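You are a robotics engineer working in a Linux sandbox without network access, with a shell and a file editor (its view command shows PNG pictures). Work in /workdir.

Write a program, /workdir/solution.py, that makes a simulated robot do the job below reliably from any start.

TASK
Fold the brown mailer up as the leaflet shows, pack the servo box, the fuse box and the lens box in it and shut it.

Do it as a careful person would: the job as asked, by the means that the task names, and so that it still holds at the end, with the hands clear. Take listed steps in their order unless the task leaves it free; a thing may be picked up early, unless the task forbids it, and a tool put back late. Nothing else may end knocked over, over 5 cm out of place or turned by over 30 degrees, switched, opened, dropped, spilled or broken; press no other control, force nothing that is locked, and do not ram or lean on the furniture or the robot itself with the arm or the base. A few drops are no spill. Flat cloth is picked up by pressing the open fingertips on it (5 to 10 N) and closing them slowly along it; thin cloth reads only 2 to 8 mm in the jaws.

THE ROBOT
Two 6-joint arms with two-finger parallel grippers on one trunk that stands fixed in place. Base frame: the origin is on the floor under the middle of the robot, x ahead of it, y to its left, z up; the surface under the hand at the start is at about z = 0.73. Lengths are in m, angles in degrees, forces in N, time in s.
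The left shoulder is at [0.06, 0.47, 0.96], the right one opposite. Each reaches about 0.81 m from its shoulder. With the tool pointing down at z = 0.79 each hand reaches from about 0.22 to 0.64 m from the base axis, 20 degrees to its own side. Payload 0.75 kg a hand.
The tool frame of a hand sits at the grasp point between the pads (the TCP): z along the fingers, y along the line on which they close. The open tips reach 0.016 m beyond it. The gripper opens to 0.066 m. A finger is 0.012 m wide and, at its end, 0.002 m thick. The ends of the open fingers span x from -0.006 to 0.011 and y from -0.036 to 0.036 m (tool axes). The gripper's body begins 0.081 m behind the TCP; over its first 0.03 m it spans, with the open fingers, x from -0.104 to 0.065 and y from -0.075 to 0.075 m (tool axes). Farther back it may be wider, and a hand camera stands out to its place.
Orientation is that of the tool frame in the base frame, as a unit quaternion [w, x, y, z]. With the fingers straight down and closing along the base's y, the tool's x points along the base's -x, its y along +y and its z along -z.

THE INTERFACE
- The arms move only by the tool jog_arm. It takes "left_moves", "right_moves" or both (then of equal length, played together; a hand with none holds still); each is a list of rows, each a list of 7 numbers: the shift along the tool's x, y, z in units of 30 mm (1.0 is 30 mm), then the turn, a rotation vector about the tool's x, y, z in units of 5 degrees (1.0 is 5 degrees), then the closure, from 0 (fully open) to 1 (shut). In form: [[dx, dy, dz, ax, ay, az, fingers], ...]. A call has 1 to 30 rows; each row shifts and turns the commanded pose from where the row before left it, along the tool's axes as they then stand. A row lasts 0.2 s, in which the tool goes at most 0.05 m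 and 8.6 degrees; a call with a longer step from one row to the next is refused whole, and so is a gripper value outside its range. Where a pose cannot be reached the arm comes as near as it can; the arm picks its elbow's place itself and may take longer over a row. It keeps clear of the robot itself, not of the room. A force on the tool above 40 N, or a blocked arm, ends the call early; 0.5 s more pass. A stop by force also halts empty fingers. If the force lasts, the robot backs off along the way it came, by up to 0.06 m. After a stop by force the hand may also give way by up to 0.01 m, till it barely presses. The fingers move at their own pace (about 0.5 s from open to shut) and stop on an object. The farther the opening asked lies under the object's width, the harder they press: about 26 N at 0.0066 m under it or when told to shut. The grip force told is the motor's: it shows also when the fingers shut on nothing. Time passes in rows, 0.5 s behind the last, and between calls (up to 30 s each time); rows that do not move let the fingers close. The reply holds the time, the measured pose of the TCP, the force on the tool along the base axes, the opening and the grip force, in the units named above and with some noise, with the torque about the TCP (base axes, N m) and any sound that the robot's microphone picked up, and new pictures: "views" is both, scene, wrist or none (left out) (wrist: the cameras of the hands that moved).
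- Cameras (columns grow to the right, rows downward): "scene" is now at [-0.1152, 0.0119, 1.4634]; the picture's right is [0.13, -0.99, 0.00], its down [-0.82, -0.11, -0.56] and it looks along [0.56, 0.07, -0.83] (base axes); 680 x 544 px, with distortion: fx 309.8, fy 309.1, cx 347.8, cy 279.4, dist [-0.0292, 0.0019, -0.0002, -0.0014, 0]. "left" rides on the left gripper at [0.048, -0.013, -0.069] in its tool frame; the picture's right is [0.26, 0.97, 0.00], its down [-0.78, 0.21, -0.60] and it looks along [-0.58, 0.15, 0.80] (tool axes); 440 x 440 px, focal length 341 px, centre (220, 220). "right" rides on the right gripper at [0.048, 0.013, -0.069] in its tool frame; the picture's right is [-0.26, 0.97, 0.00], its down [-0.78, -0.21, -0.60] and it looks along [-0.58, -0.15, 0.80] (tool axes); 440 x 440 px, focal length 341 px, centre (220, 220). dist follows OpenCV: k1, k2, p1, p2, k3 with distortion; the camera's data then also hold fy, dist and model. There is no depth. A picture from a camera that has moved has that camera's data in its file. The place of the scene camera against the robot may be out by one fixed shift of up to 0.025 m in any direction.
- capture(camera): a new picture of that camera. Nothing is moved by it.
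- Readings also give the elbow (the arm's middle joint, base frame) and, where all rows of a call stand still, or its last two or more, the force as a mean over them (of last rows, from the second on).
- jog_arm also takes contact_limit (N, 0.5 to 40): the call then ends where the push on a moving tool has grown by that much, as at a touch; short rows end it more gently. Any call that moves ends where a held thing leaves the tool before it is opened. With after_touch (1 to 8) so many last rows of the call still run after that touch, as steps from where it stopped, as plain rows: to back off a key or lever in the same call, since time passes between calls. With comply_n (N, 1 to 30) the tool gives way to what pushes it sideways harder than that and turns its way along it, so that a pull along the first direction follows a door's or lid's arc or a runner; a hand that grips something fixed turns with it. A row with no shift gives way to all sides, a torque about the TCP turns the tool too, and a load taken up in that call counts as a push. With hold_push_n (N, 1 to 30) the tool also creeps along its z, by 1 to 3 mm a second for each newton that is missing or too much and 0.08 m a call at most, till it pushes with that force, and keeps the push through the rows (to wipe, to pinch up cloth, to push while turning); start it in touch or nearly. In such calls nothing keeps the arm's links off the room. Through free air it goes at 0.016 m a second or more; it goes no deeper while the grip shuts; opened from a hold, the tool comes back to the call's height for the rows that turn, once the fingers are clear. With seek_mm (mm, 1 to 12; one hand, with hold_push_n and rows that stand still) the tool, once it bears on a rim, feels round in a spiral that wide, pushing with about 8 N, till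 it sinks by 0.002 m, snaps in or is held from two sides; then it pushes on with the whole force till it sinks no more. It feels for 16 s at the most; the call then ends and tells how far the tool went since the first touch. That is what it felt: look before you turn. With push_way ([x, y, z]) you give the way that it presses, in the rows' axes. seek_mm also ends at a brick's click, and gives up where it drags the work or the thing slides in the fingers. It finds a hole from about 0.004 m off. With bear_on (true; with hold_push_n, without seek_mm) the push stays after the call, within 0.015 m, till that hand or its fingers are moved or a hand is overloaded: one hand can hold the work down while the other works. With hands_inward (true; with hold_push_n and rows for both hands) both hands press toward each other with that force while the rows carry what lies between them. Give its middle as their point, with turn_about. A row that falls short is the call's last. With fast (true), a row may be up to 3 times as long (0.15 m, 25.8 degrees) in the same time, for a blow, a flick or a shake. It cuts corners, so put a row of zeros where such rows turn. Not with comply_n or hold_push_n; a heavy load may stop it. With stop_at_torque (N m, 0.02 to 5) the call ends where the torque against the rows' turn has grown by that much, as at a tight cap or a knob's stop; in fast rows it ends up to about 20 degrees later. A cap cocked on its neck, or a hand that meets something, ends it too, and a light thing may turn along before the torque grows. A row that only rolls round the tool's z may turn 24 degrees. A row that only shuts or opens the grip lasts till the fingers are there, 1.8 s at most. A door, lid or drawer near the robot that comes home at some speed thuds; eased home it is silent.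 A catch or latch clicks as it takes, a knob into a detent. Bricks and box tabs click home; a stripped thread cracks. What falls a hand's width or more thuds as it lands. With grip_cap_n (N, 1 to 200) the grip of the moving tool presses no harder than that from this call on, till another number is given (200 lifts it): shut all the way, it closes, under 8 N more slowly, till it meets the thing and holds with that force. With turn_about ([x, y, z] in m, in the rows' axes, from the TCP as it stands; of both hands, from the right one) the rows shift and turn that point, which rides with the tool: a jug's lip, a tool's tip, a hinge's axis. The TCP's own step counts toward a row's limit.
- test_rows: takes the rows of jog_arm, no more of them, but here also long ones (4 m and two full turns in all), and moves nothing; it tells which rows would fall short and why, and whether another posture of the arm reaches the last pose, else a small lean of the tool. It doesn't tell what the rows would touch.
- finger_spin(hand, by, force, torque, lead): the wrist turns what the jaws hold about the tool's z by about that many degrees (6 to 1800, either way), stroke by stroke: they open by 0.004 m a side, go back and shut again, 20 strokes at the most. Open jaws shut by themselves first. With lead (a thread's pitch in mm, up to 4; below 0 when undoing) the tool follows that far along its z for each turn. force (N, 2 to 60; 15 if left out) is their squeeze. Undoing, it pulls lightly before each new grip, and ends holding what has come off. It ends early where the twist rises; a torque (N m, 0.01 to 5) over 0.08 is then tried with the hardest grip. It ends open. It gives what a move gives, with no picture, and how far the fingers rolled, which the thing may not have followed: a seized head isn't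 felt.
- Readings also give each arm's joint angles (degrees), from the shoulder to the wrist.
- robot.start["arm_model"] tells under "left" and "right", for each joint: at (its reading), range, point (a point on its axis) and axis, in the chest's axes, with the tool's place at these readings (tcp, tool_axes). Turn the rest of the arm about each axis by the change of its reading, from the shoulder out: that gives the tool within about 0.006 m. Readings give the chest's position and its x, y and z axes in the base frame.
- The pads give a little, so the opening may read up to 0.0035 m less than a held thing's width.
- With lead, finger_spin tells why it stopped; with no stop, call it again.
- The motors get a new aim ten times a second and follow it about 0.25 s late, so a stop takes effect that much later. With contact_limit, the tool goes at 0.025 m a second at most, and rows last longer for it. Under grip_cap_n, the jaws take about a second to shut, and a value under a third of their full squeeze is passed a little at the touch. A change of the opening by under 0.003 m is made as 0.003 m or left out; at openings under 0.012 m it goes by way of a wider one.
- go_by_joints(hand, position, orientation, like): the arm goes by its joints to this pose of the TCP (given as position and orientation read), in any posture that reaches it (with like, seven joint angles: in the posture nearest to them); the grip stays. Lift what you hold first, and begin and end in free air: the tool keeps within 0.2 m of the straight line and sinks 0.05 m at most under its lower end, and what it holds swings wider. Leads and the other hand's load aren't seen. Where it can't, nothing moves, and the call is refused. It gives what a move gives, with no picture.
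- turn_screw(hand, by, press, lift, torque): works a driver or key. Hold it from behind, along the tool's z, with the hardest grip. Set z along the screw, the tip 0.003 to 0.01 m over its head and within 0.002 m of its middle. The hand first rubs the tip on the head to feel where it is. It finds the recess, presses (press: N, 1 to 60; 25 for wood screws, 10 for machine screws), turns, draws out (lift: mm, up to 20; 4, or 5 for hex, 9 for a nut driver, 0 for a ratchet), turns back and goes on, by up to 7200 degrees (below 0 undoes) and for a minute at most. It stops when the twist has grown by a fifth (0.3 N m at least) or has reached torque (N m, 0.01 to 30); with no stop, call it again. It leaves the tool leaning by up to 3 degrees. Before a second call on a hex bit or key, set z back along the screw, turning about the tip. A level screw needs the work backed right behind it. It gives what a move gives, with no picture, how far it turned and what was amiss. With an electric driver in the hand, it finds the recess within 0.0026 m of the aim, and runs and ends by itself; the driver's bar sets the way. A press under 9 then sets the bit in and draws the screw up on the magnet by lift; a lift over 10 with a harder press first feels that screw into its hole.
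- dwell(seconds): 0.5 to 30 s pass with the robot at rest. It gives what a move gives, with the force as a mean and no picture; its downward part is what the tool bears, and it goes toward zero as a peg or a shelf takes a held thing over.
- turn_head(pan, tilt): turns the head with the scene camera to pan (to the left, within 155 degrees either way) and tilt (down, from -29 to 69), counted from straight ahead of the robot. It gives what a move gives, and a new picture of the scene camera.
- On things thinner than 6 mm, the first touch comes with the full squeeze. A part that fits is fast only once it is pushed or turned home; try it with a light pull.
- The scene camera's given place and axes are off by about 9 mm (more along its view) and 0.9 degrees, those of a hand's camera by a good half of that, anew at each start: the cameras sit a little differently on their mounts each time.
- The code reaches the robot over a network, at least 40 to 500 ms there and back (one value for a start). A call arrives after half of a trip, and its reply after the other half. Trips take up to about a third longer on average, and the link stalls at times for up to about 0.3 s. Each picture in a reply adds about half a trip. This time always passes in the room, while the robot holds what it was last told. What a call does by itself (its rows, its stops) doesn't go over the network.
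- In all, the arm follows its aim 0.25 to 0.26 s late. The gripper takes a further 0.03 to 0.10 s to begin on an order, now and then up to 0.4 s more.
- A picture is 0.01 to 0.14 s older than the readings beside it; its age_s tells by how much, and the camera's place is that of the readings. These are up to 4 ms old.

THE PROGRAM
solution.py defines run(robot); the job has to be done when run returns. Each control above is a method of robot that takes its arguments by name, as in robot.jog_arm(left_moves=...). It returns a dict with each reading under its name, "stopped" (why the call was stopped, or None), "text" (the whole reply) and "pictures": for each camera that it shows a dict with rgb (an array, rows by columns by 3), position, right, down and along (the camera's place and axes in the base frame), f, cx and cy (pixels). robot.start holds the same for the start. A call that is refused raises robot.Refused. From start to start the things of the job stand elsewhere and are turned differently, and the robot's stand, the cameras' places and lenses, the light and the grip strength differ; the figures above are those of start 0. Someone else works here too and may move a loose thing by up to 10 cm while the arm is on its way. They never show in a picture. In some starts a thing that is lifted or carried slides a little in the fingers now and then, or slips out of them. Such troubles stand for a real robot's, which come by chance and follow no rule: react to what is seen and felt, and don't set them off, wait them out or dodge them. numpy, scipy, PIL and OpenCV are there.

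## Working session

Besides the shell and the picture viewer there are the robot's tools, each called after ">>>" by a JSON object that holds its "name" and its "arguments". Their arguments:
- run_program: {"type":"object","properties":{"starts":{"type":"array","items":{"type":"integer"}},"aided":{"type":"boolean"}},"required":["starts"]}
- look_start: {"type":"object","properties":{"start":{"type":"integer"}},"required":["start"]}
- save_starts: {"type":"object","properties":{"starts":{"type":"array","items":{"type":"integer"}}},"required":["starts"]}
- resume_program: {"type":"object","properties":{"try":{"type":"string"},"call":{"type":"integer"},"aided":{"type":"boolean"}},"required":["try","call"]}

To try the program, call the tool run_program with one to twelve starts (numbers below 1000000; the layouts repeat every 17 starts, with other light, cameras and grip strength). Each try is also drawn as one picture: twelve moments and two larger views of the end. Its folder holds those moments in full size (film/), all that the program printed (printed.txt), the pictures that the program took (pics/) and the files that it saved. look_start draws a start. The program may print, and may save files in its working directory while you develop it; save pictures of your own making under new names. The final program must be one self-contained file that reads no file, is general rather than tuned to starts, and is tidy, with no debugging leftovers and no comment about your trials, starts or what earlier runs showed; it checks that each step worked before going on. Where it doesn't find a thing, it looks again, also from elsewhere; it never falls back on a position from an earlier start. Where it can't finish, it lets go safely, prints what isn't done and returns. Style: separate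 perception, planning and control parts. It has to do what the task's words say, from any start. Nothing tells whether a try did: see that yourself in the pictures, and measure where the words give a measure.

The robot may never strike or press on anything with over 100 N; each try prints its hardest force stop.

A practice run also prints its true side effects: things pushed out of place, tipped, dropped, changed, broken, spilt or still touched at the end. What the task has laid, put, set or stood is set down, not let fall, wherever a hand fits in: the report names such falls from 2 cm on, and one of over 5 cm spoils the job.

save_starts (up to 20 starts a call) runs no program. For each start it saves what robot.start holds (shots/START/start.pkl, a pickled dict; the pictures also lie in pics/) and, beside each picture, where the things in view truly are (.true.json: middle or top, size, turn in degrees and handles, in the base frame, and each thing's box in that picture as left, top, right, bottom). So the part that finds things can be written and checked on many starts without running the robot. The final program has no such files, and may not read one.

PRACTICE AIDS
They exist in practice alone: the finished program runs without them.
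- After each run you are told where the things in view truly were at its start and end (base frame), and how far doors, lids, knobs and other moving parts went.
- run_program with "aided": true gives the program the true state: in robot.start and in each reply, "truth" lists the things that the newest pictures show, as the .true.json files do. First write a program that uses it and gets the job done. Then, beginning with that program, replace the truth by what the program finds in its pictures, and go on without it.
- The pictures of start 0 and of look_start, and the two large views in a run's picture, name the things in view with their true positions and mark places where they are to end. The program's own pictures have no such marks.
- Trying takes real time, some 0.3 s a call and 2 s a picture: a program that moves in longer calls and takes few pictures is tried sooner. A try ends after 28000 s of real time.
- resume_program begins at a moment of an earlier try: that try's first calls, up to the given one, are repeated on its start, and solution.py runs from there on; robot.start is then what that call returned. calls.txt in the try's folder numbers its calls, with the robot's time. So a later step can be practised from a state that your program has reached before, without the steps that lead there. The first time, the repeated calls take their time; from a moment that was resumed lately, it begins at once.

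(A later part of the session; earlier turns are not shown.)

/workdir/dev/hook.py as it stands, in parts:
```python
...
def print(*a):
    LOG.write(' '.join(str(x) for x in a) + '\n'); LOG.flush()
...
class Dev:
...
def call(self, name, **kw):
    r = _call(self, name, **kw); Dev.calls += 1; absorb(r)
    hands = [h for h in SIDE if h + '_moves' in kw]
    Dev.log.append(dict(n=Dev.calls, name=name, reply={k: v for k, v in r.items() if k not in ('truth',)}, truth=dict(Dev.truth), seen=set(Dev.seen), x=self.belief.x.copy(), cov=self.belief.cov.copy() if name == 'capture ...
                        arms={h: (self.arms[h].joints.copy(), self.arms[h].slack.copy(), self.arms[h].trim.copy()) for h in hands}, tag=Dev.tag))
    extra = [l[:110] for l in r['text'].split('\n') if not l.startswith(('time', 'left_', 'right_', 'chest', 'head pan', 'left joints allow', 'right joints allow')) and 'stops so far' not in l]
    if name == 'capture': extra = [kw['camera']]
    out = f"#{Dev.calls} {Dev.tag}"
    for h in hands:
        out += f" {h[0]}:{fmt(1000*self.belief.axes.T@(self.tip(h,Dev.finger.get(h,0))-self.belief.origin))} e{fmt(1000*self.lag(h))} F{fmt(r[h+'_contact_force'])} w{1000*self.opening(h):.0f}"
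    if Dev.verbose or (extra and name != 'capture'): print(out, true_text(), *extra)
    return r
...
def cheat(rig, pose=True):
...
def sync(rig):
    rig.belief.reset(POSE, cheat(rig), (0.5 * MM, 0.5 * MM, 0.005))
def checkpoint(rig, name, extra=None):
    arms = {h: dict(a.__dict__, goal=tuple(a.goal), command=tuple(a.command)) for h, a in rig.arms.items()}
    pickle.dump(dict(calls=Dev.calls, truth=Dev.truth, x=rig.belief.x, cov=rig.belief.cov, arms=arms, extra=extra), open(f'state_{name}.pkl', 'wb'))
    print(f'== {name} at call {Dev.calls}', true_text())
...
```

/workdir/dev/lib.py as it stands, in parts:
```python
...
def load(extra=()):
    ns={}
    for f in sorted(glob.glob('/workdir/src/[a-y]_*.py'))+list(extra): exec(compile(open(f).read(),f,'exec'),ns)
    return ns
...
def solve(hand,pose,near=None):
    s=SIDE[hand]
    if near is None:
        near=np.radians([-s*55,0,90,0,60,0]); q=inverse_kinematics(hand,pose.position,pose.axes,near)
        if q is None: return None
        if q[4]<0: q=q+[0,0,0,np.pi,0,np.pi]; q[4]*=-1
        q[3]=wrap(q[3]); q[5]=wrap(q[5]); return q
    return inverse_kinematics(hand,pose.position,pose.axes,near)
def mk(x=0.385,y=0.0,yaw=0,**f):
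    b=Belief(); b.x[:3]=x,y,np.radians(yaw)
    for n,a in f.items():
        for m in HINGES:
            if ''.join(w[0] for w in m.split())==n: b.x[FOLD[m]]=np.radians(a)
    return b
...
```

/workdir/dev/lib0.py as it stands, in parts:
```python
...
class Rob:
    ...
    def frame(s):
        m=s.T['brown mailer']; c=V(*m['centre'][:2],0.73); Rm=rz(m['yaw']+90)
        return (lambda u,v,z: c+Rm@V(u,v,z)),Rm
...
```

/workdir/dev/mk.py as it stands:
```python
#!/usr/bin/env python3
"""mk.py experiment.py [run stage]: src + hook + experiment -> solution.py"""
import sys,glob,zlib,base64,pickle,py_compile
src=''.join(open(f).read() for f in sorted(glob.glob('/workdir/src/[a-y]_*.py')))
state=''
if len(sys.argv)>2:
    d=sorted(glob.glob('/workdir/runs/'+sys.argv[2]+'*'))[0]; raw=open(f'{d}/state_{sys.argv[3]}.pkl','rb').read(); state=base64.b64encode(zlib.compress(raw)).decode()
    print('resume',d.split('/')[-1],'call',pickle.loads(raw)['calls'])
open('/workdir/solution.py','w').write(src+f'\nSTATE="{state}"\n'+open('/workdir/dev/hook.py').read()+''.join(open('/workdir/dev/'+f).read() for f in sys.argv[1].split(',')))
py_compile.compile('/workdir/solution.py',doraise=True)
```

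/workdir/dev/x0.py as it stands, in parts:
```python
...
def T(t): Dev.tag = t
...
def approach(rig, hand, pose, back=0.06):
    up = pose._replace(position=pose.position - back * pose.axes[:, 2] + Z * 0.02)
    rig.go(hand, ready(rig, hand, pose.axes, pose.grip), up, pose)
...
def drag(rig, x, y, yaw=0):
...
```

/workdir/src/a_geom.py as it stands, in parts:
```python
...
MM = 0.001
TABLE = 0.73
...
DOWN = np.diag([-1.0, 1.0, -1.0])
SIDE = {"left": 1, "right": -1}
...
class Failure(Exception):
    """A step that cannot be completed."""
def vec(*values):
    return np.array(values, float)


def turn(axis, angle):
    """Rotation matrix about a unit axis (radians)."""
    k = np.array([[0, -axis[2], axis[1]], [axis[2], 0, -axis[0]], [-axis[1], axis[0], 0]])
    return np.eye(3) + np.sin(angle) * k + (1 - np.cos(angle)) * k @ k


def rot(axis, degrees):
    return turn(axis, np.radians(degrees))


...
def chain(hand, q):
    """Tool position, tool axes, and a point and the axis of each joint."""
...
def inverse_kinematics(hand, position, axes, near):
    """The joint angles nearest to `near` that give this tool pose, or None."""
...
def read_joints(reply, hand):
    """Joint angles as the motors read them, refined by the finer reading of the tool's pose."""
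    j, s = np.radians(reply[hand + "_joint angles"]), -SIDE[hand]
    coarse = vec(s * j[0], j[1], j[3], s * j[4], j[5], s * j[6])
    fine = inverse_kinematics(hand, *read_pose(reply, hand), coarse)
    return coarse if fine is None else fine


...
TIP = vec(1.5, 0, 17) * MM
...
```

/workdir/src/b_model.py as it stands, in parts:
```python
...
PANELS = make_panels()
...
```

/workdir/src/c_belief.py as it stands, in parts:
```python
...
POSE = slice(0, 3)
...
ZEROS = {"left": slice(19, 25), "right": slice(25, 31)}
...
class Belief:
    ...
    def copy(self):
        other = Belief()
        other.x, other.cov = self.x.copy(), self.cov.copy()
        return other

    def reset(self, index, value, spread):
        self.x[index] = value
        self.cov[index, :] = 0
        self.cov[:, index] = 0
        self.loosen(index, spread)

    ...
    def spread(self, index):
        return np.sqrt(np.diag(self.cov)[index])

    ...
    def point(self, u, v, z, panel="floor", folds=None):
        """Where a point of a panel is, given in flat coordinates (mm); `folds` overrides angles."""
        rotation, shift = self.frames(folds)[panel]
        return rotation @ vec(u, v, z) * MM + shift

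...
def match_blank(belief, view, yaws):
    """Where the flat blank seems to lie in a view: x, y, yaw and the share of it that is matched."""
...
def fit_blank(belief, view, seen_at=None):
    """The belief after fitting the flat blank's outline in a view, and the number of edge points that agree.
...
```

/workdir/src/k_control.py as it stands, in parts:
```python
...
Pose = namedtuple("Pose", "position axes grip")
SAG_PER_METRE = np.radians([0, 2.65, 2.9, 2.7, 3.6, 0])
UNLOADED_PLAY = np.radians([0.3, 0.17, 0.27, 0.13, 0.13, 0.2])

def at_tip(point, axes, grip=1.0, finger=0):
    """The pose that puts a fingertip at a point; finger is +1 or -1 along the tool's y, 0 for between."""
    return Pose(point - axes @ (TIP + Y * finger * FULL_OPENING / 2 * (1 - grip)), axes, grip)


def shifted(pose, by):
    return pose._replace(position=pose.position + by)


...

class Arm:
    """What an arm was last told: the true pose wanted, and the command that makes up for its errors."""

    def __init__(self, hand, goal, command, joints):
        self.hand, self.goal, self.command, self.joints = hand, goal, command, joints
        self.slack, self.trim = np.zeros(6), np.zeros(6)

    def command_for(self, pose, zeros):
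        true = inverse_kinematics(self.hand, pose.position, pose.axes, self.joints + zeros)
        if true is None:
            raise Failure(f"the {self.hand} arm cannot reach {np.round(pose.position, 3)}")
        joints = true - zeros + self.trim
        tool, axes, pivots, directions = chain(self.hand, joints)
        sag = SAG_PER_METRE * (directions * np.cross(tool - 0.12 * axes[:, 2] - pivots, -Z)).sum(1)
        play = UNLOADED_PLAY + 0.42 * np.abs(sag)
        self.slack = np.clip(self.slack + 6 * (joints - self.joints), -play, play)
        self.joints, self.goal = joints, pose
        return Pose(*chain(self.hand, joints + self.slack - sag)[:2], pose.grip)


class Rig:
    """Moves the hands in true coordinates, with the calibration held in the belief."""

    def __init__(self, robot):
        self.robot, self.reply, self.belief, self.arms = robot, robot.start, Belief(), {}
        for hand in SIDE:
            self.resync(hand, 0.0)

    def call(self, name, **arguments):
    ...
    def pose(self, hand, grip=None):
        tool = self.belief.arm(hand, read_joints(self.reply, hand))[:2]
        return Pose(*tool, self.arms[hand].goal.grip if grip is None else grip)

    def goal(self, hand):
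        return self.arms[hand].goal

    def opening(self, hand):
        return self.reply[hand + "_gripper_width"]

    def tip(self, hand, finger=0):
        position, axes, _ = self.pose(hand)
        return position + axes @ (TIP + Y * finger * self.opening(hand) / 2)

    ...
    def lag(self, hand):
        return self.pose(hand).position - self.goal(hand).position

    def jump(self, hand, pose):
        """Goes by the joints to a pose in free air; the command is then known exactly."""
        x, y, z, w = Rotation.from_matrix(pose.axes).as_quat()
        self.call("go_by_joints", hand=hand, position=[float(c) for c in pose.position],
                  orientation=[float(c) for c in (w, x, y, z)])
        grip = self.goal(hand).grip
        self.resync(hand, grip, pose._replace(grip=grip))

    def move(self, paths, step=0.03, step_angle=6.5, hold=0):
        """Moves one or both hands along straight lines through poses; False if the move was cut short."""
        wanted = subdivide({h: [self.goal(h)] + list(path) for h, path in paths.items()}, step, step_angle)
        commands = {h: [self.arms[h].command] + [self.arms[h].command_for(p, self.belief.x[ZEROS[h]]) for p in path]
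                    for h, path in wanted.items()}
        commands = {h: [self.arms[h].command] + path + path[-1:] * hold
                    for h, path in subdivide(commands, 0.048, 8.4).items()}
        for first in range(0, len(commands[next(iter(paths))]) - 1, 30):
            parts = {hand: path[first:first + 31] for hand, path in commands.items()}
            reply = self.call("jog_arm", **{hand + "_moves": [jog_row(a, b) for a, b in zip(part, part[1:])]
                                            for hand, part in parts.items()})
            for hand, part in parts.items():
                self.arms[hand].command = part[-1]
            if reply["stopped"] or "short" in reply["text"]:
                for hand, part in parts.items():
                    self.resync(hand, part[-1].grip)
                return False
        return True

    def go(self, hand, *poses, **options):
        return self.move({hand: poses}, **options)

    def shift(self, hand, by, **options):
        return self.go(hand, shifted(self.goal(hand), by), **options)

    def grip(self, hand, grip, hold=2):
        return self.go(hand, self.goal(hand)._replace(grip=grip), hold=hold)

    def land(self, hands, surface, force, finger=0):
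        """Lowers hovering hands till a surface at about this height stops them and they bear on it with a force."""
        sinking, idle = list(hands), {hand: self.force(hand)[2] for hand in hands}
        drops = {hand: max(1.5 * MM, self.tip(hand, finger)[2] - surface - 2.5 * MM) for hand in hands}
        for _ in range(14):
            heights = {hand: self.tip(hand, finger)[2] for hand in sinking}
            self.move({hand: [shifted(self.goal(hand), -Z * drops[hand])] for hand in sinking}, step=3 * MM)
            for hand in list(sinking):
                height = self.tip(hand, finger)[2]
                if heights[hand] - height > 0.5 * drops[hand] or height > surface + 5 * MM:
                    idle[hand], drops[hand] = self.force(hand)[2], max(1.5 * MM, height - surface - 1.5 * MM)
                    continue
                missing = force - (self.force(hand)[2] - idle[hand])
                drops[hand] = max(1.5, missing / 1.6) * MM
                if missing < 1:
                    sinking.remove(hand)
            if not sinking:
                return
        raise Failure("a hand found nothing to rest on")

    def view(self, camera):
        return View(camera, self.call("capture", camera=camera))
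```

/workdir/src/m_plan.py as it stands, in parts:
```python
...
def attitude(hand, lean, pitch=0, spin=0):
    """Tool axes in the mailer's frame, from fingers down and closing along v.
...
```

View /workdir/runs/022_start4/film.png

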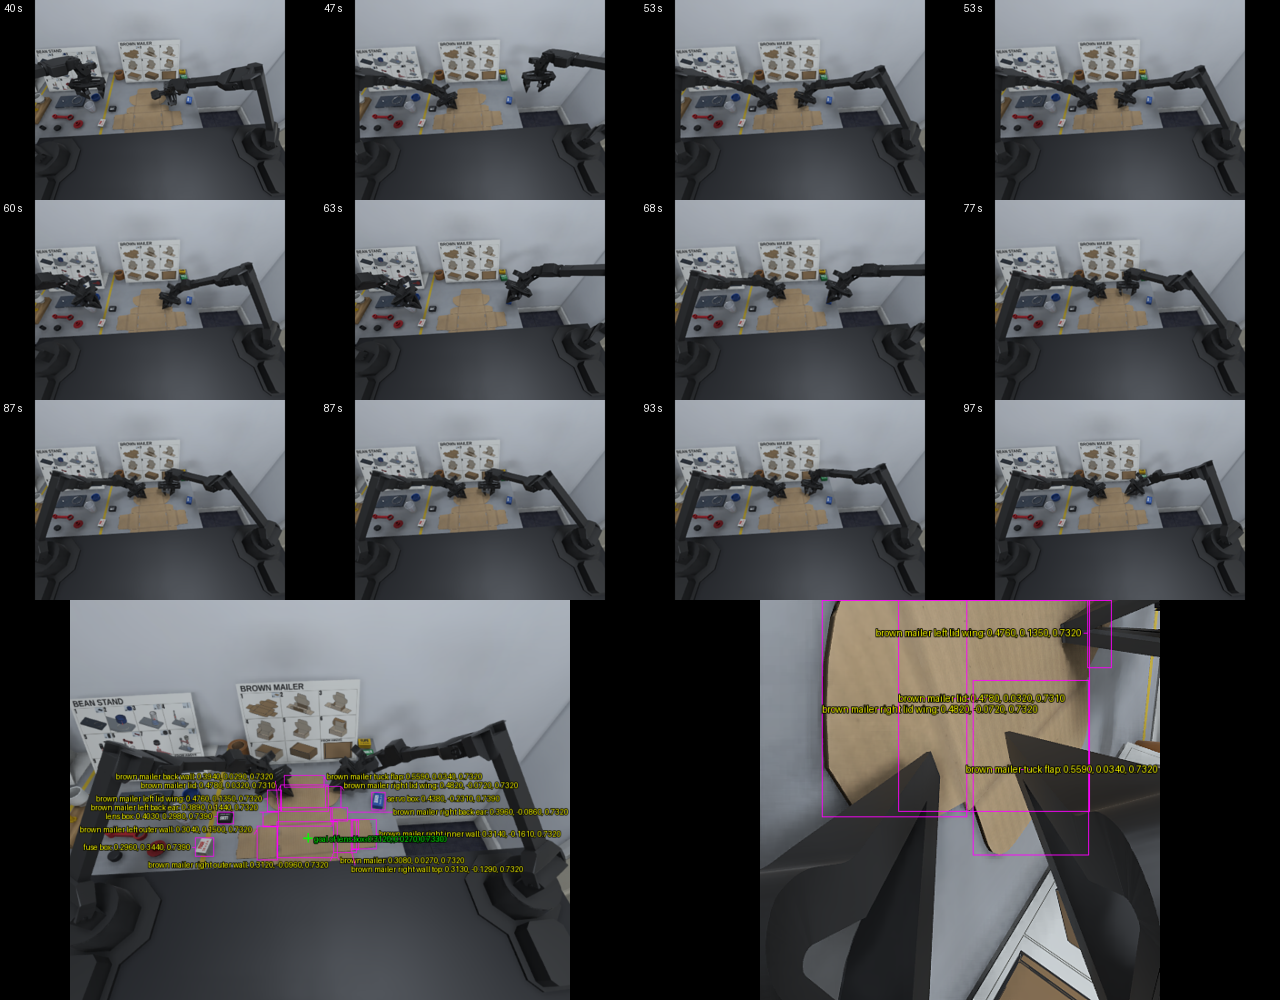

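```bash
cd /workdir; python3 - <<'E'
p='src/k_control.py'; s=open(p).read()
s=s.replace('''    def move(self, paths, step=0.03, step_angle=6.5, hold=0):''','''    def move(self, paths, step=0.03, step_angle=6.5, hold=0, **options):''')
s=s.replace('''                                            for hand, part in parts.items()})''','''                                            for hand, part in parts.items()}, **options)''')
s=s.replace('''    def grip(self, hand, grip, hold=2):
        return self.go(hand, self.goal(hand)._replace(grip=grip), hold=hold)''','''    def grip(self, hand, grip, hold=2, **options):
        return self.go(hand, self.goal(hand)._replace(grip=grip), hold=hold, **options)''')
open(p,'w').write(s)
p='dev/hook.py'; s=open(p).read()
s=s.replace('''w{1000*self.opening(h):.0f}"''','''w{1000*self.opening(h):.1f}/{r[h+'_finger_force']:.0f}"''')
open(p,'w').write(s)
E
cat > dev/x3.py <<'E'
def swung(pose, pivot, axis, angle):
    R = rot(axis, angle); return Pose(pivot + R @ (pose.position - pivot), R @ pose.axes, pose.grip)
def nip(rig, hand, edge, out, tilt, flip, force, cap, angles, gap=4):
    """edge: point on the table at the flap's edge; out: outward unit vector"""
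    axis = np.cross(out, Z); y = out * flip
    axes = rot(axis, -2.7) @ rot(y, tilt) @ np.array([np.cross(y, -Z), y, -Z]).T
    Dev.finger[hand] = flip; T('nip')
    approach(rig, hand, at_tip(edge + gap * MM * out + 7 * MM * Z, axes, 0.0, flip))
    rig.land([hand], TABLE, force, flip)
    T('shut'); rig.grip(hand, 1.0, hold=6, grip_cap_n=cap)
    pivot = rig.tip(hand, -flip) + rig.goal(hand).position - rig.pose(hand).position; start = rig.goal(hand)
    for a in angles:
        T(f'roll{a}'); rig.go(hand, swung(start, pivot, axis, a), step_angle=2)
def main(rig, extra):
    drag(rig, 0.28, -0.01); checkpoint(rig, 'A0'); b = rig.belief
    nip(rig, 'right', b.point(184, -132.4, 0), -b.axes[:, 1], -25, -1, 14, 8, (3, 6, 10, 15, 20, 25, 30, 35))
    rig.view('right')
    rig.grip('right', 0); rig.view('scene')
E
python3 - <<'E'
import sys; sys.path.insert(0,'/workdir/dev')
from lib import *
b=mk(0.28,-0.01); out=-Y; axis=np.cross(out,Z); y=Y
for tilt in (0,-15,-25,-35):
  for a in (0,15,35):
    axes=rot(axis,a-2.7)@rot(y,tilt)@np.array([np.cross(y,-Z),y,-Z]).T
    q=solve('right',at_tip(b.point(184,-70,3),axes,0.05,1)); print(tilt,a,None if q is None else np.degrees(q).round())
E
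python3 dev/mk.py x0.py,x3.py 021 A
```

```text
0 0 [41. 52. 67.  2. 59. 39.]
0 15 [45. 61. 49. -9. 79. 47.]
0 35 None
-15 0 [ 45.  46.  82. -13.  40.  55.]
-15 15 [ 49.  53.  67. -22.  61.  59.]
-15 35 [ 54.  69.  37. -31.  92.  53.]
-25 0 [ 48.  44.  89. -33.  32.  75.]
-25 15 [ 52.  50.  77. -35.  52.  70.]
-25 35 [ 56.  62.  53. -39.  80.  61.]
-35 0 [ 51.  44.  95. -60.  29. 102.]
-35 15 [ 55.  48.  84. -51.  47.  86.]
-35 35 [ 59.  59.  65. -49.  71.  71.]
resume 021_start4 call 41
```

>>> {"name": "resume_program", "arguments": {"try": "021_start4", "call": 41, "aided": true}}

```text
start 4: the program ran to its end; ended at 109 s after 29 calls; force stops 0; side effects: mailer lid is still touched; picture: runs/023_start4/film.png
truly, at the start (base frame, m): brown mailer middle [0.306, 0.06, 0.731], turned -89.0 degrees; servo box middle [0.438, -0.231, 0.739], turned -18.0 degrees; brown mailer inside top [0.31, 0.06, 0.733], turned -89.0 degrees; fuse box middle [0.296, 0.344, 0.739], turned -11.0 degrees; lens box middle [0.403, 0.298, 0.739], turned 87.0 degrees; brown mailer right outer wall middle [0.307, -0.063, 0.731], turned to -0.0 degrees (shut 90.0, open 0.0); brown mailer right wall top middle [0.307, -0.096, 0.731], turned to 0.0 degrees (shut 90.0, open 0.0); brown mailer right back ear middle [0.392, -0.054, 0.731], turned to 0.0 degrees (shut 90.0, open 0.0); brown mailer right inner wall middle [0.308, -0.129, 0.731], turned to 0.0 degrees (shut 90.0, open 0.0); brown mailer left back ear middle [0.39, 0.175, 0.731], turned to 0.0 degrees (shut 90.0, open 0.0); brown mailer right front ear middle [0.222, -0.056, 0.731], turned to -0.0 degrees (shut 90.0, open 0.0); brown mailer left inner wall middle [0.304, 0.248, 0.731],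 turned to 0.0 degrees (shut 90.0, open 0.0); brown mailer left wall top middle [0.305, 0.215, 0.731], turned to 0.0 degrees (shut 90.0, open 0.0); brown mailer right lid wing middle [0.478, -0.043, 0.731], turned to 0.0 degrees (shut 90.0, open 0.0); brown mailer back wall middle [0.392, 0.06, 0.731], turned to -0.0 degrees (shut 90.0, open 0.0); brown mailer left outer wall middle [0.305, 0.183, 0.731], turned to -0.0 degrees (shut 90.0, open 0.0)
truly, at the end (base frame, m): brown mailer middle [0.282, -0.004, 0.732], turned -89.0 degrees; servo box middle [0.438, -0.231, 0.739], turned -18.0 degrees; brown mailer inside top [0.286, -0.004, 0.733], turned -89.0 degrees; fuse box middle [0.296, 0.344, 0.739], turned -11.0 degrees; lens box middle [0.403, 0.298, 0.739], turned 87.0 degrees; brown mailer right lid wing middle [0.455, -0.103, 0.736], turned to 11.5 degrees (shut 90.0, open 0.0); brown mailer right back ear middle [0.369, -0.117, 0.732], turned to 0.3 degrees (shut 90.0, open 0.0); brown mailer lid middle [0.452, 0.0, 0.731], turned to 0.0 degrees (shut 90.0, open 0.0); brown mailer tuck flap middle [0.533, 0.002, 0.732], turned to 0.2 degrees (shut 90.0, open 0.0); brown mailer back wall middle [0.368, -0.002, 0.732], turned to -0.1 degrees (shut 90.0, open 0.0); brown mailer right outer wall middle [0.285, -0.127, 0.732], turned to 0.1 degrees (shut 90.0, open 0.0); brown mailer right wall top middle [0.285, -0.16, 0.732], turned to -0.0 degrees (shut 90.0, open 0.0); brown mailer right inner wall middle [0.286, -0.192, 0.732], turned to -0.0 degrees (shut 90.0, open 0.0); brown mailer left lid wing middle [0.451, 0.104, 0.732], turned to 0.1 degrees (shut 90.0, open 0.0); brown mailer left inner wall middle [0.278, 0.184, 0.732], turned to 0.0 degrees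 (shut 90.0, open 0.0); brown mailer left wall top middle [0.279, 0.152, 0.732], turned to 0.0 degrees (shut 90.0, open 0.0)
truly, parts that move: brown mailer right outer wall turns from 90 (shut) to 0 (open) degrees: -0 at the start, -0 to 0.1 on the way, 0.1 at the end; brown mailer right wall top turns from 90 (shut) to 0 (open) degrees: 0 at the start, 0 to 0 on the way, -0 at the end; brown mailer right back ear turns from 90 (shut) to 0 (open) degrees: 0 at the start, 0 to 0.3 on the way, 0.3 at the end; brown mailer right inner wall turns from 90 (shut) to 0 (open) degrees: 0 at the start, 0 to 0 on the way, -0 at the end; brown mailer left back ear turns from 90 (shut) to 0 (open) degrees: 0 at the start, 0 to 0.1 on the way, 0.1 at the end; brown mailer right front ear turns from 90 (shut) to 0 (open) degrees: -0 at the start, -0 to -0 on the way, 0 at the end; brown mailer left inner wall turns from 90 (shut) to 0 (open) degrees: 0 at the start, 0 to 0 on the way, 0 at the end; brown mailer left wall top turns from 90 (shut) to 0 (open) degrees: 0 at the start, 0 to 0 on the way, 0 at the end
```

```bash
cd /workdir; dev/L 48
```

```text
/workdir/runs/023_start4
#48 drag r:91,-67,4 e4,2,8 F-6,-8,10 w0.0/26 M298,35,732,0,t0 
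#49 drag l:76,25,4 e8,0,5 F-4,7,6 w0.0/26 r:72,-110,3 e4,5,8 F6,6,2 w0.0/26 M286,2,732,-2,t0 
#50 drag l:65,23,4 e4,-2,5 F6,-5,-1 w0.0/26 r:68,-115,4 e4,5,8 F2,5,-0 w0.0/26 M280,-5,732,-1,t0 
#51 drag l:66,23,6 e2,-4,7 F-4,4,4 w0.0/26 r:68,-115,4 e4,5,8 F4,4,-1 w0.0/26 M279,-5,732,0,t0 
#52 drag l:-12,220,176 e0,-1,1 F5,-3,-1 w0.0/26 M279,-6,732,0,t0 
#53 drag r:-11,-222,176 e2,-0,1 F5,4,-1 w0.0/26 M279,-7,731,-1,t0 
#54 drag M279,-7,731,-1,t0  scene
== A0 at call 54 M279,-7,731,-1,t0 
#55 nip r:185,-134,10 e1,2,3 F-5,-5,2 w66.0/0 M279,-7,731,-1,t0 
#56 nip r:186,-134,3 e2,3,4 F-7,-6,6 w66.0/0 M279,-7,731,-1,t0 
#57 nip r:186,-134,3 e2,3,6 F-9,-8,10 w66.0/0 M279,-7,731,-1,t0 
#58 nip r:186,-134,3 e2,3,12 F-17,-14,22 w66.0/0 M279,-7,731,-1,t0 
#59 shut r:190,-127,3 e6,3,12 F-9,-9,16 w54.2/4 M281,-5,732,0,t0 
#60 roll3 r:192,-125,5 e8,4,11 F-5,-6,10 w51.6/7 M282,-5,732,0,t0 rw=2
#61 roll6 r:192,-125,8 e8,4,12 F-4,-6,9 w51.2/5 M282,-5,732,1,t0 rw=6
#62 roll10 r:192,-124,12 e8,4,12 F-5,-8,10 w49.8/6 M282,-5,732,1,t0 rw=10
#63 roll15 r:192,-123,17 e8,4,12 F-5,-8,14 w49.2/8 M282,-5,732,1,t0 rw=15
#64 roll20 r:193,-122,20 e9,3,12 F-4,-7,8 w48.0/5 M282,-5,732,1,t0 rw=20
#65 roll25 r:192,-120,25 e8,3,12 F-4,-8,10 w45.8/8 M282,-5,732,1,t0 rw=25
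#66 roll30 r:192,-118,28 e8,2,12 F-3,-7,7 w45.4/6 M282,-5,732,1,t0 rw=30
#67 roll35 r:192,-116,32 e8,3,12 F-3,-7,8 w45.2/6 M282,-5,732,1,t0 rw=35
#68 roll35 M282,-5,732,1,t0 rw=35 right
#69 roll35 r:193,-126,42 e9,1,16 F-3,-6,12 w64.6/0 M282,-4,732,1,t0 rw=12
#70 roll35 M282,-4,732,1,t0 rw=12 scene
```

```bash
cd /workdir; cat > dev/ff.py <<'E'
import sys; sys.path.insert(0,'/workdir/dev')
from lib import *
rows=[]
for r in sys.argv[1:]:
    for d in glob.glob(f'/workdir/runs/{r}*'):
        for e in pickle.load(open(d+'/log.pkl','rb')):
            for h,(j,sl,tr) in e['arms'].items():
                R=e['reply']
                if R['stopped'] or 'short' in R['text']: continue
                q=read_joints(R,h); tool,axes,piv,dirs=chain(h,j)
                t,a=chain(h,q+e['x'][ZEROS[h]])[:2]
                low=min((t+a@(TIP+Y*s*R[h+'_gripper_width']/2))[2] for s in (1,-1))
                if low<TABLE+0.008 or np.abs(q-j).max()>0.1 or e['tag'].startswith(('roll','shut')): continue
                lever=(dirs*np.cross(tool-0.12*axes[:,2]-piv,-Z)).sum(1)
                play=UNLOADED_PLAY+0.42*np.abs(SAG_PER_METRE*lever)
                rows.append((np.degrees(q-j),sl/play,lever,np.degrees(play),h))
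E,S,Lv,P,H=[np.array(x) for x in zip(*rows)]
print(len(E))
for k in range(6):
    A=np.c_[S[:,k],Lv[:,k],np.ones(len(E))]; c,*_=np.linalg.lstsq(A,E[:,k],rcond=None)
    print(k,'play',P[:,k].mean().round(2),'coef slack,lever,1',c.round(2),'lever',Lv[:,k].mean().round(2),Lv[:,k].std().round(2),'sd',E[:,k].std().round(2),'res',(A@c-E[:,k]).std().round(2), [ (h,s,E[(H==h)&(S[:,k]*s>.8),k].mean().round(2)) for h in SIDE for s in (1,-1)])
E
python3 dev/ff.py 020 021 022 023 2>/dev/null | sed 's/np.float64//g'
```

```text
71
0 play 0.3 coef slack,lever,1 [-0.01  0.   -0.09] lever 0.0 0.0 sd 0.1 res 0.1 [('left', 1, (-0.11)), ('left', -1, (-0.1)), ('right', 1, (-0.09)), ('right', -1, (-0.05))]
1 play 0.68 coef slack,lever,1 [-0.08  0.95 -0.43] lever 0.46 0.09 sd 0.17 res 0.15 [('left', 1, (-0.1)), ('left', -1, (-0.05)), ('right', 1, (0.0)), ('right', -1, (0.09))]
2 play 0.58 coef slack,lever,1 [ 0.17 -6.16  1.14] lever 0.25 0.03 sd 0.34 res 0.26 [('left', 1, (-0.21)), ('left', -1, (-0.42)), ('right', 1, (-0.3)), ('right', -1, (-0.72))]
3 play 0.16 coef slack,lever,1 [-0.12  3.56 -0.03] lever -0.01 0.03 sd 0.29 res 0.23 [('left', 1, (-0.0)), ('left', -1, (0.16)), ('right', 1, (-0.27)), ('right', -1, (0.02))]
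4 play 0.15 coef slack,lever,1 [0.01 6.57 0.11] lever -0.0 0.01 sd 0.24 res 0.23 [('left', 1, (-0.04)), ('left', -1, (0.05)), ('right', 1, (0.16)), ('right', -1, (0.1))]
5 play 0.2 coef slack,lever,1 [-0.14  0.   -0.  ] lever -0.0 0.0 sd 0.31 res 0.28 [('left', 1, (-0.13)), ('left', -1, (0.05)), ('right', 1, (-0.15)), ('right', -1, (0.16))]
```

```bash
cd /workdir; cat > dev/ff.py <<'E'
import sys; sys.path.insert(0,'/workdir/dev')
from lib import *
rows=[]
for r in sys.argv[1:]:
    for d in glob.glob(f'/workdir/runs/{r}*'):
        for e in pickle.load(open(d+'/log.pkl','rb')):
            for h,(j,sl,tr) in e['arms'].items():
                R=e['reply']
                if R['stopped'] or 'short' in R['text']: continue
                q=read_joints(R,h); tool,axes,piv,dirs=chain(h,j)
                t,a=chain(h,q+e['x'][ZEROS[h]])[:2]
                low=min((t+a@(TIP+Y*s*R[h+'_gripper_width']/2))[2] for s in (1,-1))
                if low<TABLE+0.008 or np.abs(q-j).max()>0.1 or e['tag'].startswith(('roll','shut')): continue
                lever=(dirs*np.cross(tool-0.12*axes[:,2]-piv,-Z)).sum(1)
                play=UNLOADED_PLAY+0.42*np.abs(SAG_PER_METRE*lever)
                Ji=np.linalg.inv(np.vstack([np.cross(dirs,tool-piv).T,dirs.T])); p=tool-vec(0.33,SIDE[h]*0.3,0.96)
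                G=np.eye(6); G[:3,3:]=np.cross(np.eye(3),p).T
                O=np.zeros((6,12)); O[:,(0 if h=='left' else 6):][:,:6]=Ji@G*np.r_[[np.degrees(0.001)]*3,[1]*3]
                rows.append((np.degrees(q-j),np.hstack([np.diag(sl/play),np.diag(lever),O]),np.degrees(play)))
E,A,P=[np.array(x) for x in zip(*rows)]
for cols in (12,24):
    a=A[:,:,:cols].reshape(-1,cols); y=E.ravel(); c=np.linalg.solve(a.T@a+1e-3*np.eye(cols),a.T@y)
    print(len(E),'slack',c[:6].round(2),'lever',c[6:12].round(2),'\n off',c[12:].round(2),'res',(a@c-y).reshape(-1,6).std(0).round(2))
E
python3 dev/ff.py 020 021 022 023; grep -n -i -E "go_by|goes by" runs/020_start4/calls.txt | head -2; python3 - <<'E'
import pickle
L=pickle.load(open('/workdir/runs/020_start4/log.pkl','rb'))
print(L[0]['reply']['text'][:900])
E
```

```text
71 slack [-0.01 -0.05  0.16 -0.12 -0.   -0.14] lever [ 0.    0.04 -1.71  3.65  3.37 -0.  ] 
 off [] res [0.1  0.16 0.28 0.23 0.23 0.28]
71 slack [-0.   -0.04  0.12 -0.09  0.01 -0.09] lever [ 0.   -0.2  -0.68  0.88  2.34 -0.  ] 
 off [ 0.06 -0.78  0.21 -0.01 -0.04 -0.07  1.03  0.2   0.02  0.01 -0.09 -0.04] res [0.1  0.14 0.24 0.23 0.2  0.29]
1:1 1.2 s go_by_joints
2:2 2.9 s go_by_joints
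time: 1.2
left_position: [0.3304, 0.3013, 0.9531]
left_orientation: [-0.011, 0.0, 1.0, 0.007]
left_contact_force: [5.9, -3.0, -0.3]
left_wrist_torque: [-0.01, 0.01, -0.04]
left_gripper_width: 0.066
left_finger_force: 0.1
left_joint angles: [31.9, -2.8, 0.0, 114.3, 0.1, 70.1, 31.8]
left_elbow: [0.098, 0.4461, 1.2631]
right_position: [0.3446, -0.0727, 0.9612]
right_orientation: [-0.006, -0.002, 1.0, -0.01]
right_contact_force: [-1.7, -3.3, -0.9]
right_wrist_torque: [0.0, -0.05, -0.02]
right_gripper_width: 0.066
right_finger_force: 0.0
right_joint angles: [54.4, 28.4, 0.0, 68.3, 0.0, 84.6, 54.2]
right_elbow: [0.1731, -0.311, 1.196]
chest position: [-0.0, 0.0001, 0.96]
chest axes: [[1.0, 0.0, 0.0], [0.0, 1.0, 0.0], [0.0, 0.0, 1.0]]
head pan, tilt: [-3.5, 52.7]
```

```bash
cd /workdir; python3 - <<'E'
p='src/k_control.py'; s=open(p).read()
s=s.replace('''SAG_PER_METRE = np.radians([0, 2.65, 2.9, 2.7, 3.6, 0])
UNLOADED_PLAY = np.radians([0.3, 0.17, 0.27, 0.13, 0.13, 0.2])''','''SAG_PER_METRE = np.radians([0, 2.65, 1.3, 5.5, 5.5, 0])
UNLOADED_PLAY = np.radians([0.3, 0.22, 0.29, 0.22, 0.13, 0.34])
JOINT_STIFFNESS = vec(55, 265, 227, 37, 37, 10)''')
a=s.index('class Arm:'); b=s.index('class Rig:')
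s=s[:a]+'''class Arm:
    """What an arm was last told: the true pose wanted, and the command that makes up for its errors.

    `push` is the force that the hand is to exert at `pusher`, a point in the tool's frame.
    """

    def __init__(self, hand, goal, command, joints):
        self.hand, self.goal, self.command, self.joints = hand, goal, command, joints
        self.slack, self.push, self.pusher = np.zeros(6), np.zeros(3), TIP

    def command_for(self, pose, zeros):
        true = inverse_kinematics(self.hand, pose.position, pose.axes, self.joints + zeros)
        if true is None:
            raise Failure(f"the {self.hand} arm cannot reach {np.round(pose.position, 3)}")
        tool, axes, pivots, directions = chain(self.hand, true)
        sag = SAG_PER_METRE * (directions * np.cross(tool - 0.12 * axes[:, 2] - pivots, -Z)).sum(1)
        torques = (directions * np.cross(tool + axes @ self.pusher - pivots, self.push)).sum(1)
        joints = true - zeros + torques / JOINT_STIFFNESS
        play = UNLOADED_PLAY + 0.42 * np.abs(sag)
        self.slack = np.clip(self.slack + 6 * (joints - self.joints), -play, play)
        self.joints, self.goal = joints, pose
        return Pose(*chain(self.hand, joints + self.slack - sag)[:2], pose.grip)


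'''+s[b:]
a=s.index('    def land('); b=s.index('    def view(')
s=s[:a]+'''    def press(self, hands, force, finger=0):
        """Makes hands push down with a force at their fingertips; 0 lets go."""
        for hand in hands:
            self.arms[hand].pusher = TIP + Y * finger * self.opening(hand) / 2
        start = {hand: self.arms[hand].push for hand in hands}
        for share in (0.4, 1.0) if force else (1.0,):
            for hand in hands:
                self.arms[hand].push = start[hand] + share * (-Z * force - start[hand])
            self.move({hand: [self.goal(hand)] for hand in hands})

'''+s[b:]
open(p,'w').write(s)
p='dev/hook.py'; s=open(p).read()
s=s.replace("self.arms[h].trim.copy()","self.arms[h].push.copy()")
open(p,'w').write(s)
E
cat > dev/x0.py <<'E'
def look_pose(hand, target, distance, axes, grip=0.0):
    s = SIDE[hand]
    return Pose(target - axes @ (vec(0.048, -s * 0.013, -0.069) + distance * vec(-0.58, s * 0.15, 0.80)), axes, grip)
def home(hand): return Pose(vec(0.33, SIDE[hand] * 0.30, 0.96), DOWN, 0.0)
def calibrate(rig):
    for h in SIDE: rig.jump(h, home(h))
    v = rig.view('scene'); b = rig.belief
    p, s = match_blank(b, v, np.radians(np.arange(-180, 180, 3)))
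    b.reset(POSE, p, (0.05, 0.05, 0.3)); b, n = fit_blank(b, v)
    t = cheat(rig); H = np.eye(55)[:3]; K = b.cov @ H.T @ np.linalg.inv(H @ b.cov @ H.T + np.diag([0.0004, 0.0004, 0.004]) ** 2)
    b.x += K @ (t - b.x[:3]); b.cov = b.cov - K @ H @ b.cov; rig.belief = b
    for h, s in SIDE.items():
        for lean, pitch, spin, aim, dist in ((15, 20, 0, (120, 30), 0.3), (35, 0, -20, (130, 60), 0.2), (5, 0, 40, (40, 70), 0.26), (0, 0, 90, (60, 40), 0.3), (5, -15, 150, (30, 100), 0.24), (0, -20, 100, (140, 90), 0.18)):
            rig.go(h, look_pose(h, rig.belief.point(aim[0], s * aim[1], 0), dist, attitude(h, lean, pitch, spin)), hold=1)
            v = rig.view(h); b = rig.belief
            p, sc = match_blank(b, v, b.x[2] + np.radians(np.arange(-12, 13, 3)))
            b2, n = fit_blank(b, v, p if b.spread(ZEROS[h]).max() > 0.015 else None)
            if n > 60: rig.belief = b2
        rig.go(h, home(h))
def T(t): Dev.tag = t
def look(rig): rig.view('scene'); sync(rig)
def ready(rig, hand, axes, grip):
    return Pose(rig.belief.point(-10, SIDE[hand] * 230, 190), axes, grip)
def above(pose, back=0.06): return shifted(pose, -back * pose.axes[:, 2] + Z * 0.02)
def approach(rig, hand, pose, back=0.06, direct=False):
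    rig.go(hand, *([] if direct else [ready(rig, hand, pose.axes, pose.grip)]), above(pose, back), pose)
def retire(rig, hand, back=0.06, far=True):
    rig.arms[hand].push = np.zeros(3); pose = rig.goal(hand)
    rig.go(hand, shifted(pose, Z * 0.008), above(pose, back), *([ready(rig, hand, pose.axes, pose.grip)] if far else []))
def anchor(rig, hand, u, v, lean, pitch, spin, force=12):
    b = rig.belief; T('anchor'); Dev.finger[hand] = 0
    approach(rig, hand, at_tip(b.point(u, SIDE[hand] * v, 12), b.axes @ attitude(hand, lean, pitch, spin)))
    rig.shift(hand, -Z * 8 * MM, step=0.004); rig.press([hand], force); sync(rig)
def slide(rig, ends):
    rig.move({h: [p] for h, p in ends.items()}, step=0.008)
    for _ in range(2):
        rig.move({h: [shifted(rig.goal(h), (ends[h].position - rig.pose(h).position) * (1, 1, 0))] for h in ends}, step=0.004)
def drag(rig, x, y, yaw=0):
    b = rig.belief; T('drag')
    for h, s in SIDE.items(): approach(rig, h, at_tip(b.point(86, s * 70, 12), attitude(h, 30, 5, 0)))
    rig.move({h: [shifted(rig.goal(h), -Z * 8 * MM)] for h in SIDE}, step=0.004); rig.press(list(SIDE), 4)
    start = b.x[:3].copy(); end = vec(x, y, np.radians(yaw)); ends = {}
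    for h, s in SIDE.items():
        at = lambda p: vec(*p[:2], 0) + turn(Z, p[2]) @ vec(86, s * 70, 0) * MM
        ends[h] = shifted(rig.goal(h), at(end) - at(start))
    slide(rig, ends)
    for h in SIDE: rig.arms[h].push = np.zeros(3)
    rig.move({h: [shifted(rig.pose(h), Z * 0.01), above(rig.goal(h)), ready(rig, h, rig.goal(h).axes, 1.0)] for h in SIDE})
    look(rig)
def swung(pose, pivot, axis, angle):
    R = rot(axis, angle); return Pose(pivot + R @ (pose.position - pivot), R @ pose.axes, pose.grip)
def hinge_axes(out, flip, roll, tilt):
    y = out * flip
    return rot(np.cross(out, Z), roll) @ rot(y, tilt) @ np.array([np.cross(y, -Z), y, -Z]).T
def nip(rig, hand, panel, spot, flip, tilt, rolls, force=18, cap=6, gap=4, direct=False):
    b = rig.belief; out = b.axes @ PANELS[panel].outward; axis = np.cross(out, Z)
    Dev.finger[hand] = -flip; T('nip')
    inner = b.point(*spot, 3.5 + 5.75 * abs(np.sin(np.radians(tilt)))) - (66 - gap) * MM * out
    pose = lambda roll, grip=0.0: at_tip(inner, hinge_axes(out, flip, roll, tilt), 0.0, -flip)._replace(grip=grip)
    approach(rig, hand, shifted(pose(-2.7), Z * 8 * MM), direct=direct)
    rig.go(hand, shifted(pose(-2.7), -rig.lag(hand) * (1, 1, 0)), step=0.004); rig.press([hand], force, -flip)
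    for k, roll in enumerate(rolls):
        T('shut'); rig.grip(hand, 1.0, hold=6, grip_cap_n=cap)
        for share in (0.3, 0.6, 1.0):
            w = rig.opening(hand); rig.arms[hand].pusher = TIP - Y * flip * w / 2
            T(f'roll{roll*share:.0f}'); rig.go(hand, at_tip(inner, hinge_axes(out, flip, roll * share, tilt), 1 - w / 0.066, -flip)._replace(grip=1.0), step_angle=3)
        T('open'); rig.go(hand, pose(roll * 0.9), pose(-2.7) if k + 1 < len(rolls) else pose(roll / 2), step_angle=4)
E
cat > dev/x3.py <<'E'
def main(rig, extra):
    drag(rig, 0.28, 0.0); checkpoint(rig, 'A')
    nip(rig, 'left', 'left inner', (0, 216), 1, 0, (40, 40)); retire(rig, 'left'); look(rig)
    nip(rig, 'right', 'right inner', (0, -216), -1, 0, (45,), gap=7); retire(rig, 'right', far=False); look(rig); checkpoint(rig, 'I')
    nip(rig, 'right', 'right wing', (184, -132.4), -1, -28, (33, 33), gap=8, direct=True); retire(rig, 'right', far=False); look(rig); checkpoint(rig, 'W')
E
python3 - <<'E'
import pickle,numpy as np
p='/workdir/runs/020_start4/state_cal.pkl'; s=pickle.load(open(p,'rb'))
for a in s['arms'].values(): a.pop('trim',None)
pickle.dump(s,open(p,'wb'))
E
python3 dev/mk.py x0.py,x3.py 020 cal
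```

```text
resume 020_start4 call 29
```

>>> {"name": "resume_program", "arguments": {"try": "020_start4", "call": 29, "aided": true}}

```text
start 4: the program ran to its end; ended at 154 s after 53 calls; force stops 2, the hardest at 46 N; side effects: none; picture: runs/024_start4/film.png
truly, at the start (base frame, m): brown mailer middle [0.306, 0.06, 0.731], turned -89.0 degrees; servo box middle [0.438, -0.231, 0.739], turned -18.0 degrees; brown mailer inside top [0.31, 0.06, 0.733], turned -89.0 degrees; fuse box middle [0.296, 0.344, 0.739], turned -11.0 degrees; lens box middle [0.403, 0.298, 0.739], turned 87.0 degrees; brown mailer right outer wall middle [0.307, -0.063, 0.731], turned to -0.0 degrees (shut 90.0, open 0.0); brown mailer right wall top middle [0.307, -0.096, 0.731], turned to 0.0 degrees (shut 90.0, open 0.0); brown mailer right back ear middle [0.392, -0.054, 0.731], turned to 0.0 degrees (shut 90.0, open 0.0); brown mailer right inner wall middle [0.308, -0.129, 0.731], turned to 0.0 degrees (shut 90.0, open 0.0); brown mailer left back ear middle [0.39, 0.175, 0.731], turned to 0.0 degrees (shut 90.0, open 0.0); brown mailer right front ear middle [0.222, -0.056, 0.731], turned to -0.0 degrees (shut 90.0, open 0.0); brown mailer left inner wall middle [0.304, 0.248, 0.731], turned to 0.0 degrees (shut 90.0, open 0.0); brown mailer left wall top middle [0.305, 0.215, 0.731], turned to 0.0 degrees (shut 90.0, open 0.0); brown mailer right lid wing middle [0.478, -0.043, 0.731], turned to 0.0 degrees (shut 90.0, open 0.0); brown mailer back wall middle [0.392, 0.06, 0.731], turned to -0.0 degrees (shut 90.0, open 0.0); brown mailer left outer wall middle [0.305, 0.183, 0.731], turned to -0.0 degrees (shut 90.0, open 0.0)
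truly, at the end (base frame, m): brown mailer middle [0.297, 0.036, 0.732], turned -93.0 degrees; servo box middle [0.438, -0.231, 0.739], turned -18.0 degrees; brown mailer inside top [0.301, 0.036, 0.733], turned -93.0 degrees; fuse box middle [0.296, 0.344, 0.739], turned -11.0 degrees; lens box middle [0.403, 0.298, 0.739], turned 87.0 degrees; brown mailer right lid wing middle [0.464, -0.075, 0.737], turned to 13.6 degrees (shut 90.0, open 0.0); brown mailer right back ear middle [0.376, -0.083, 0.732], turned to 0.7 degrees (shut 90.0, open 0.0); brown mailer lid middle [0.468, 0.028, 0.731], turned to 0.0 degrees (shut 90.0, open 0.0); brown mailer back wall middle [0.383, 0.032, 0.732], turned to -0.0 degrees (shut 90.0, open 0.0); brown mailer tuck flap middle [0.548, 0.024, 0.732], turned to 0.3 degrees (shut 90.0, open 0.0); brown mailer left inner wall middle [0.306, 0.221, 0.745], turned to 27.3 degrees (shut 90.0, open 0.0); brown mailer right outer wall middle [0.291, -0.087, 0.732], turned to 0.1 degrees (shut 90.0, open 0.0); brown mailer right wall top middle [0.29, -0.12, 0.732], turned to -0.9 degrees (shut 90.0, open 0.0); brown mailer left wall top middle [0.305, 0.192, 0.732], turned to 0.2 degrees (shut 90.0, open 0.0); brown mailer right inner wall middle [0.288, -0.152, 0.732], turned to 0.9 degrees (shut 90.0, open 0.0); brown mailer left outer wall middle [0.303, 0.159, 0.732], turned to -0.0 degrees (shut 90.0, open 0.0)
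truly, parts that move: brown mailer right outer wall turns from 90 (shut) to 0 (open) degrees: -0 at the start, -0.1 to 0.2 on the way, 0.1 at the end; brown mailer right wall top turns from 90 (shut) to 0 (open) degrees: 0 at the start, -1.1 to 0 on the way, -0.9 at the end; brown mailer right back ear turns from 90 (shut) to 0 (open) degrees: 0 at the start, 0 to 0.7 on the way, 0.7 at the end; brown mailer right inner wall turns from 90 (shut) to 0 (open) degrees: 0 at the start, 0 to 1.2 on the way, 0.9 at the end; brown mailer left back ear turns from 90 (shut) to 0 (open) degrees: 0 at the start, 0 to 0.1 on the way, 0.1 at the end; brown mailer right front ear turns from 90 (shut) to 0 (open) degrees: -0 at the start, -0 to 0.1 on the way, 0.1 at the end; brown mailer left inner wall turns from 90 (shut) to 0 (open) degrees: 0 at the start, 0 to 60.3 on the way, 27.3 at the end; brown mailer left wall top turns from 90 (shut) to 0 (open) degrees: 0 at the start, 0 to 9.3 on the way, 0.2 at the end
```

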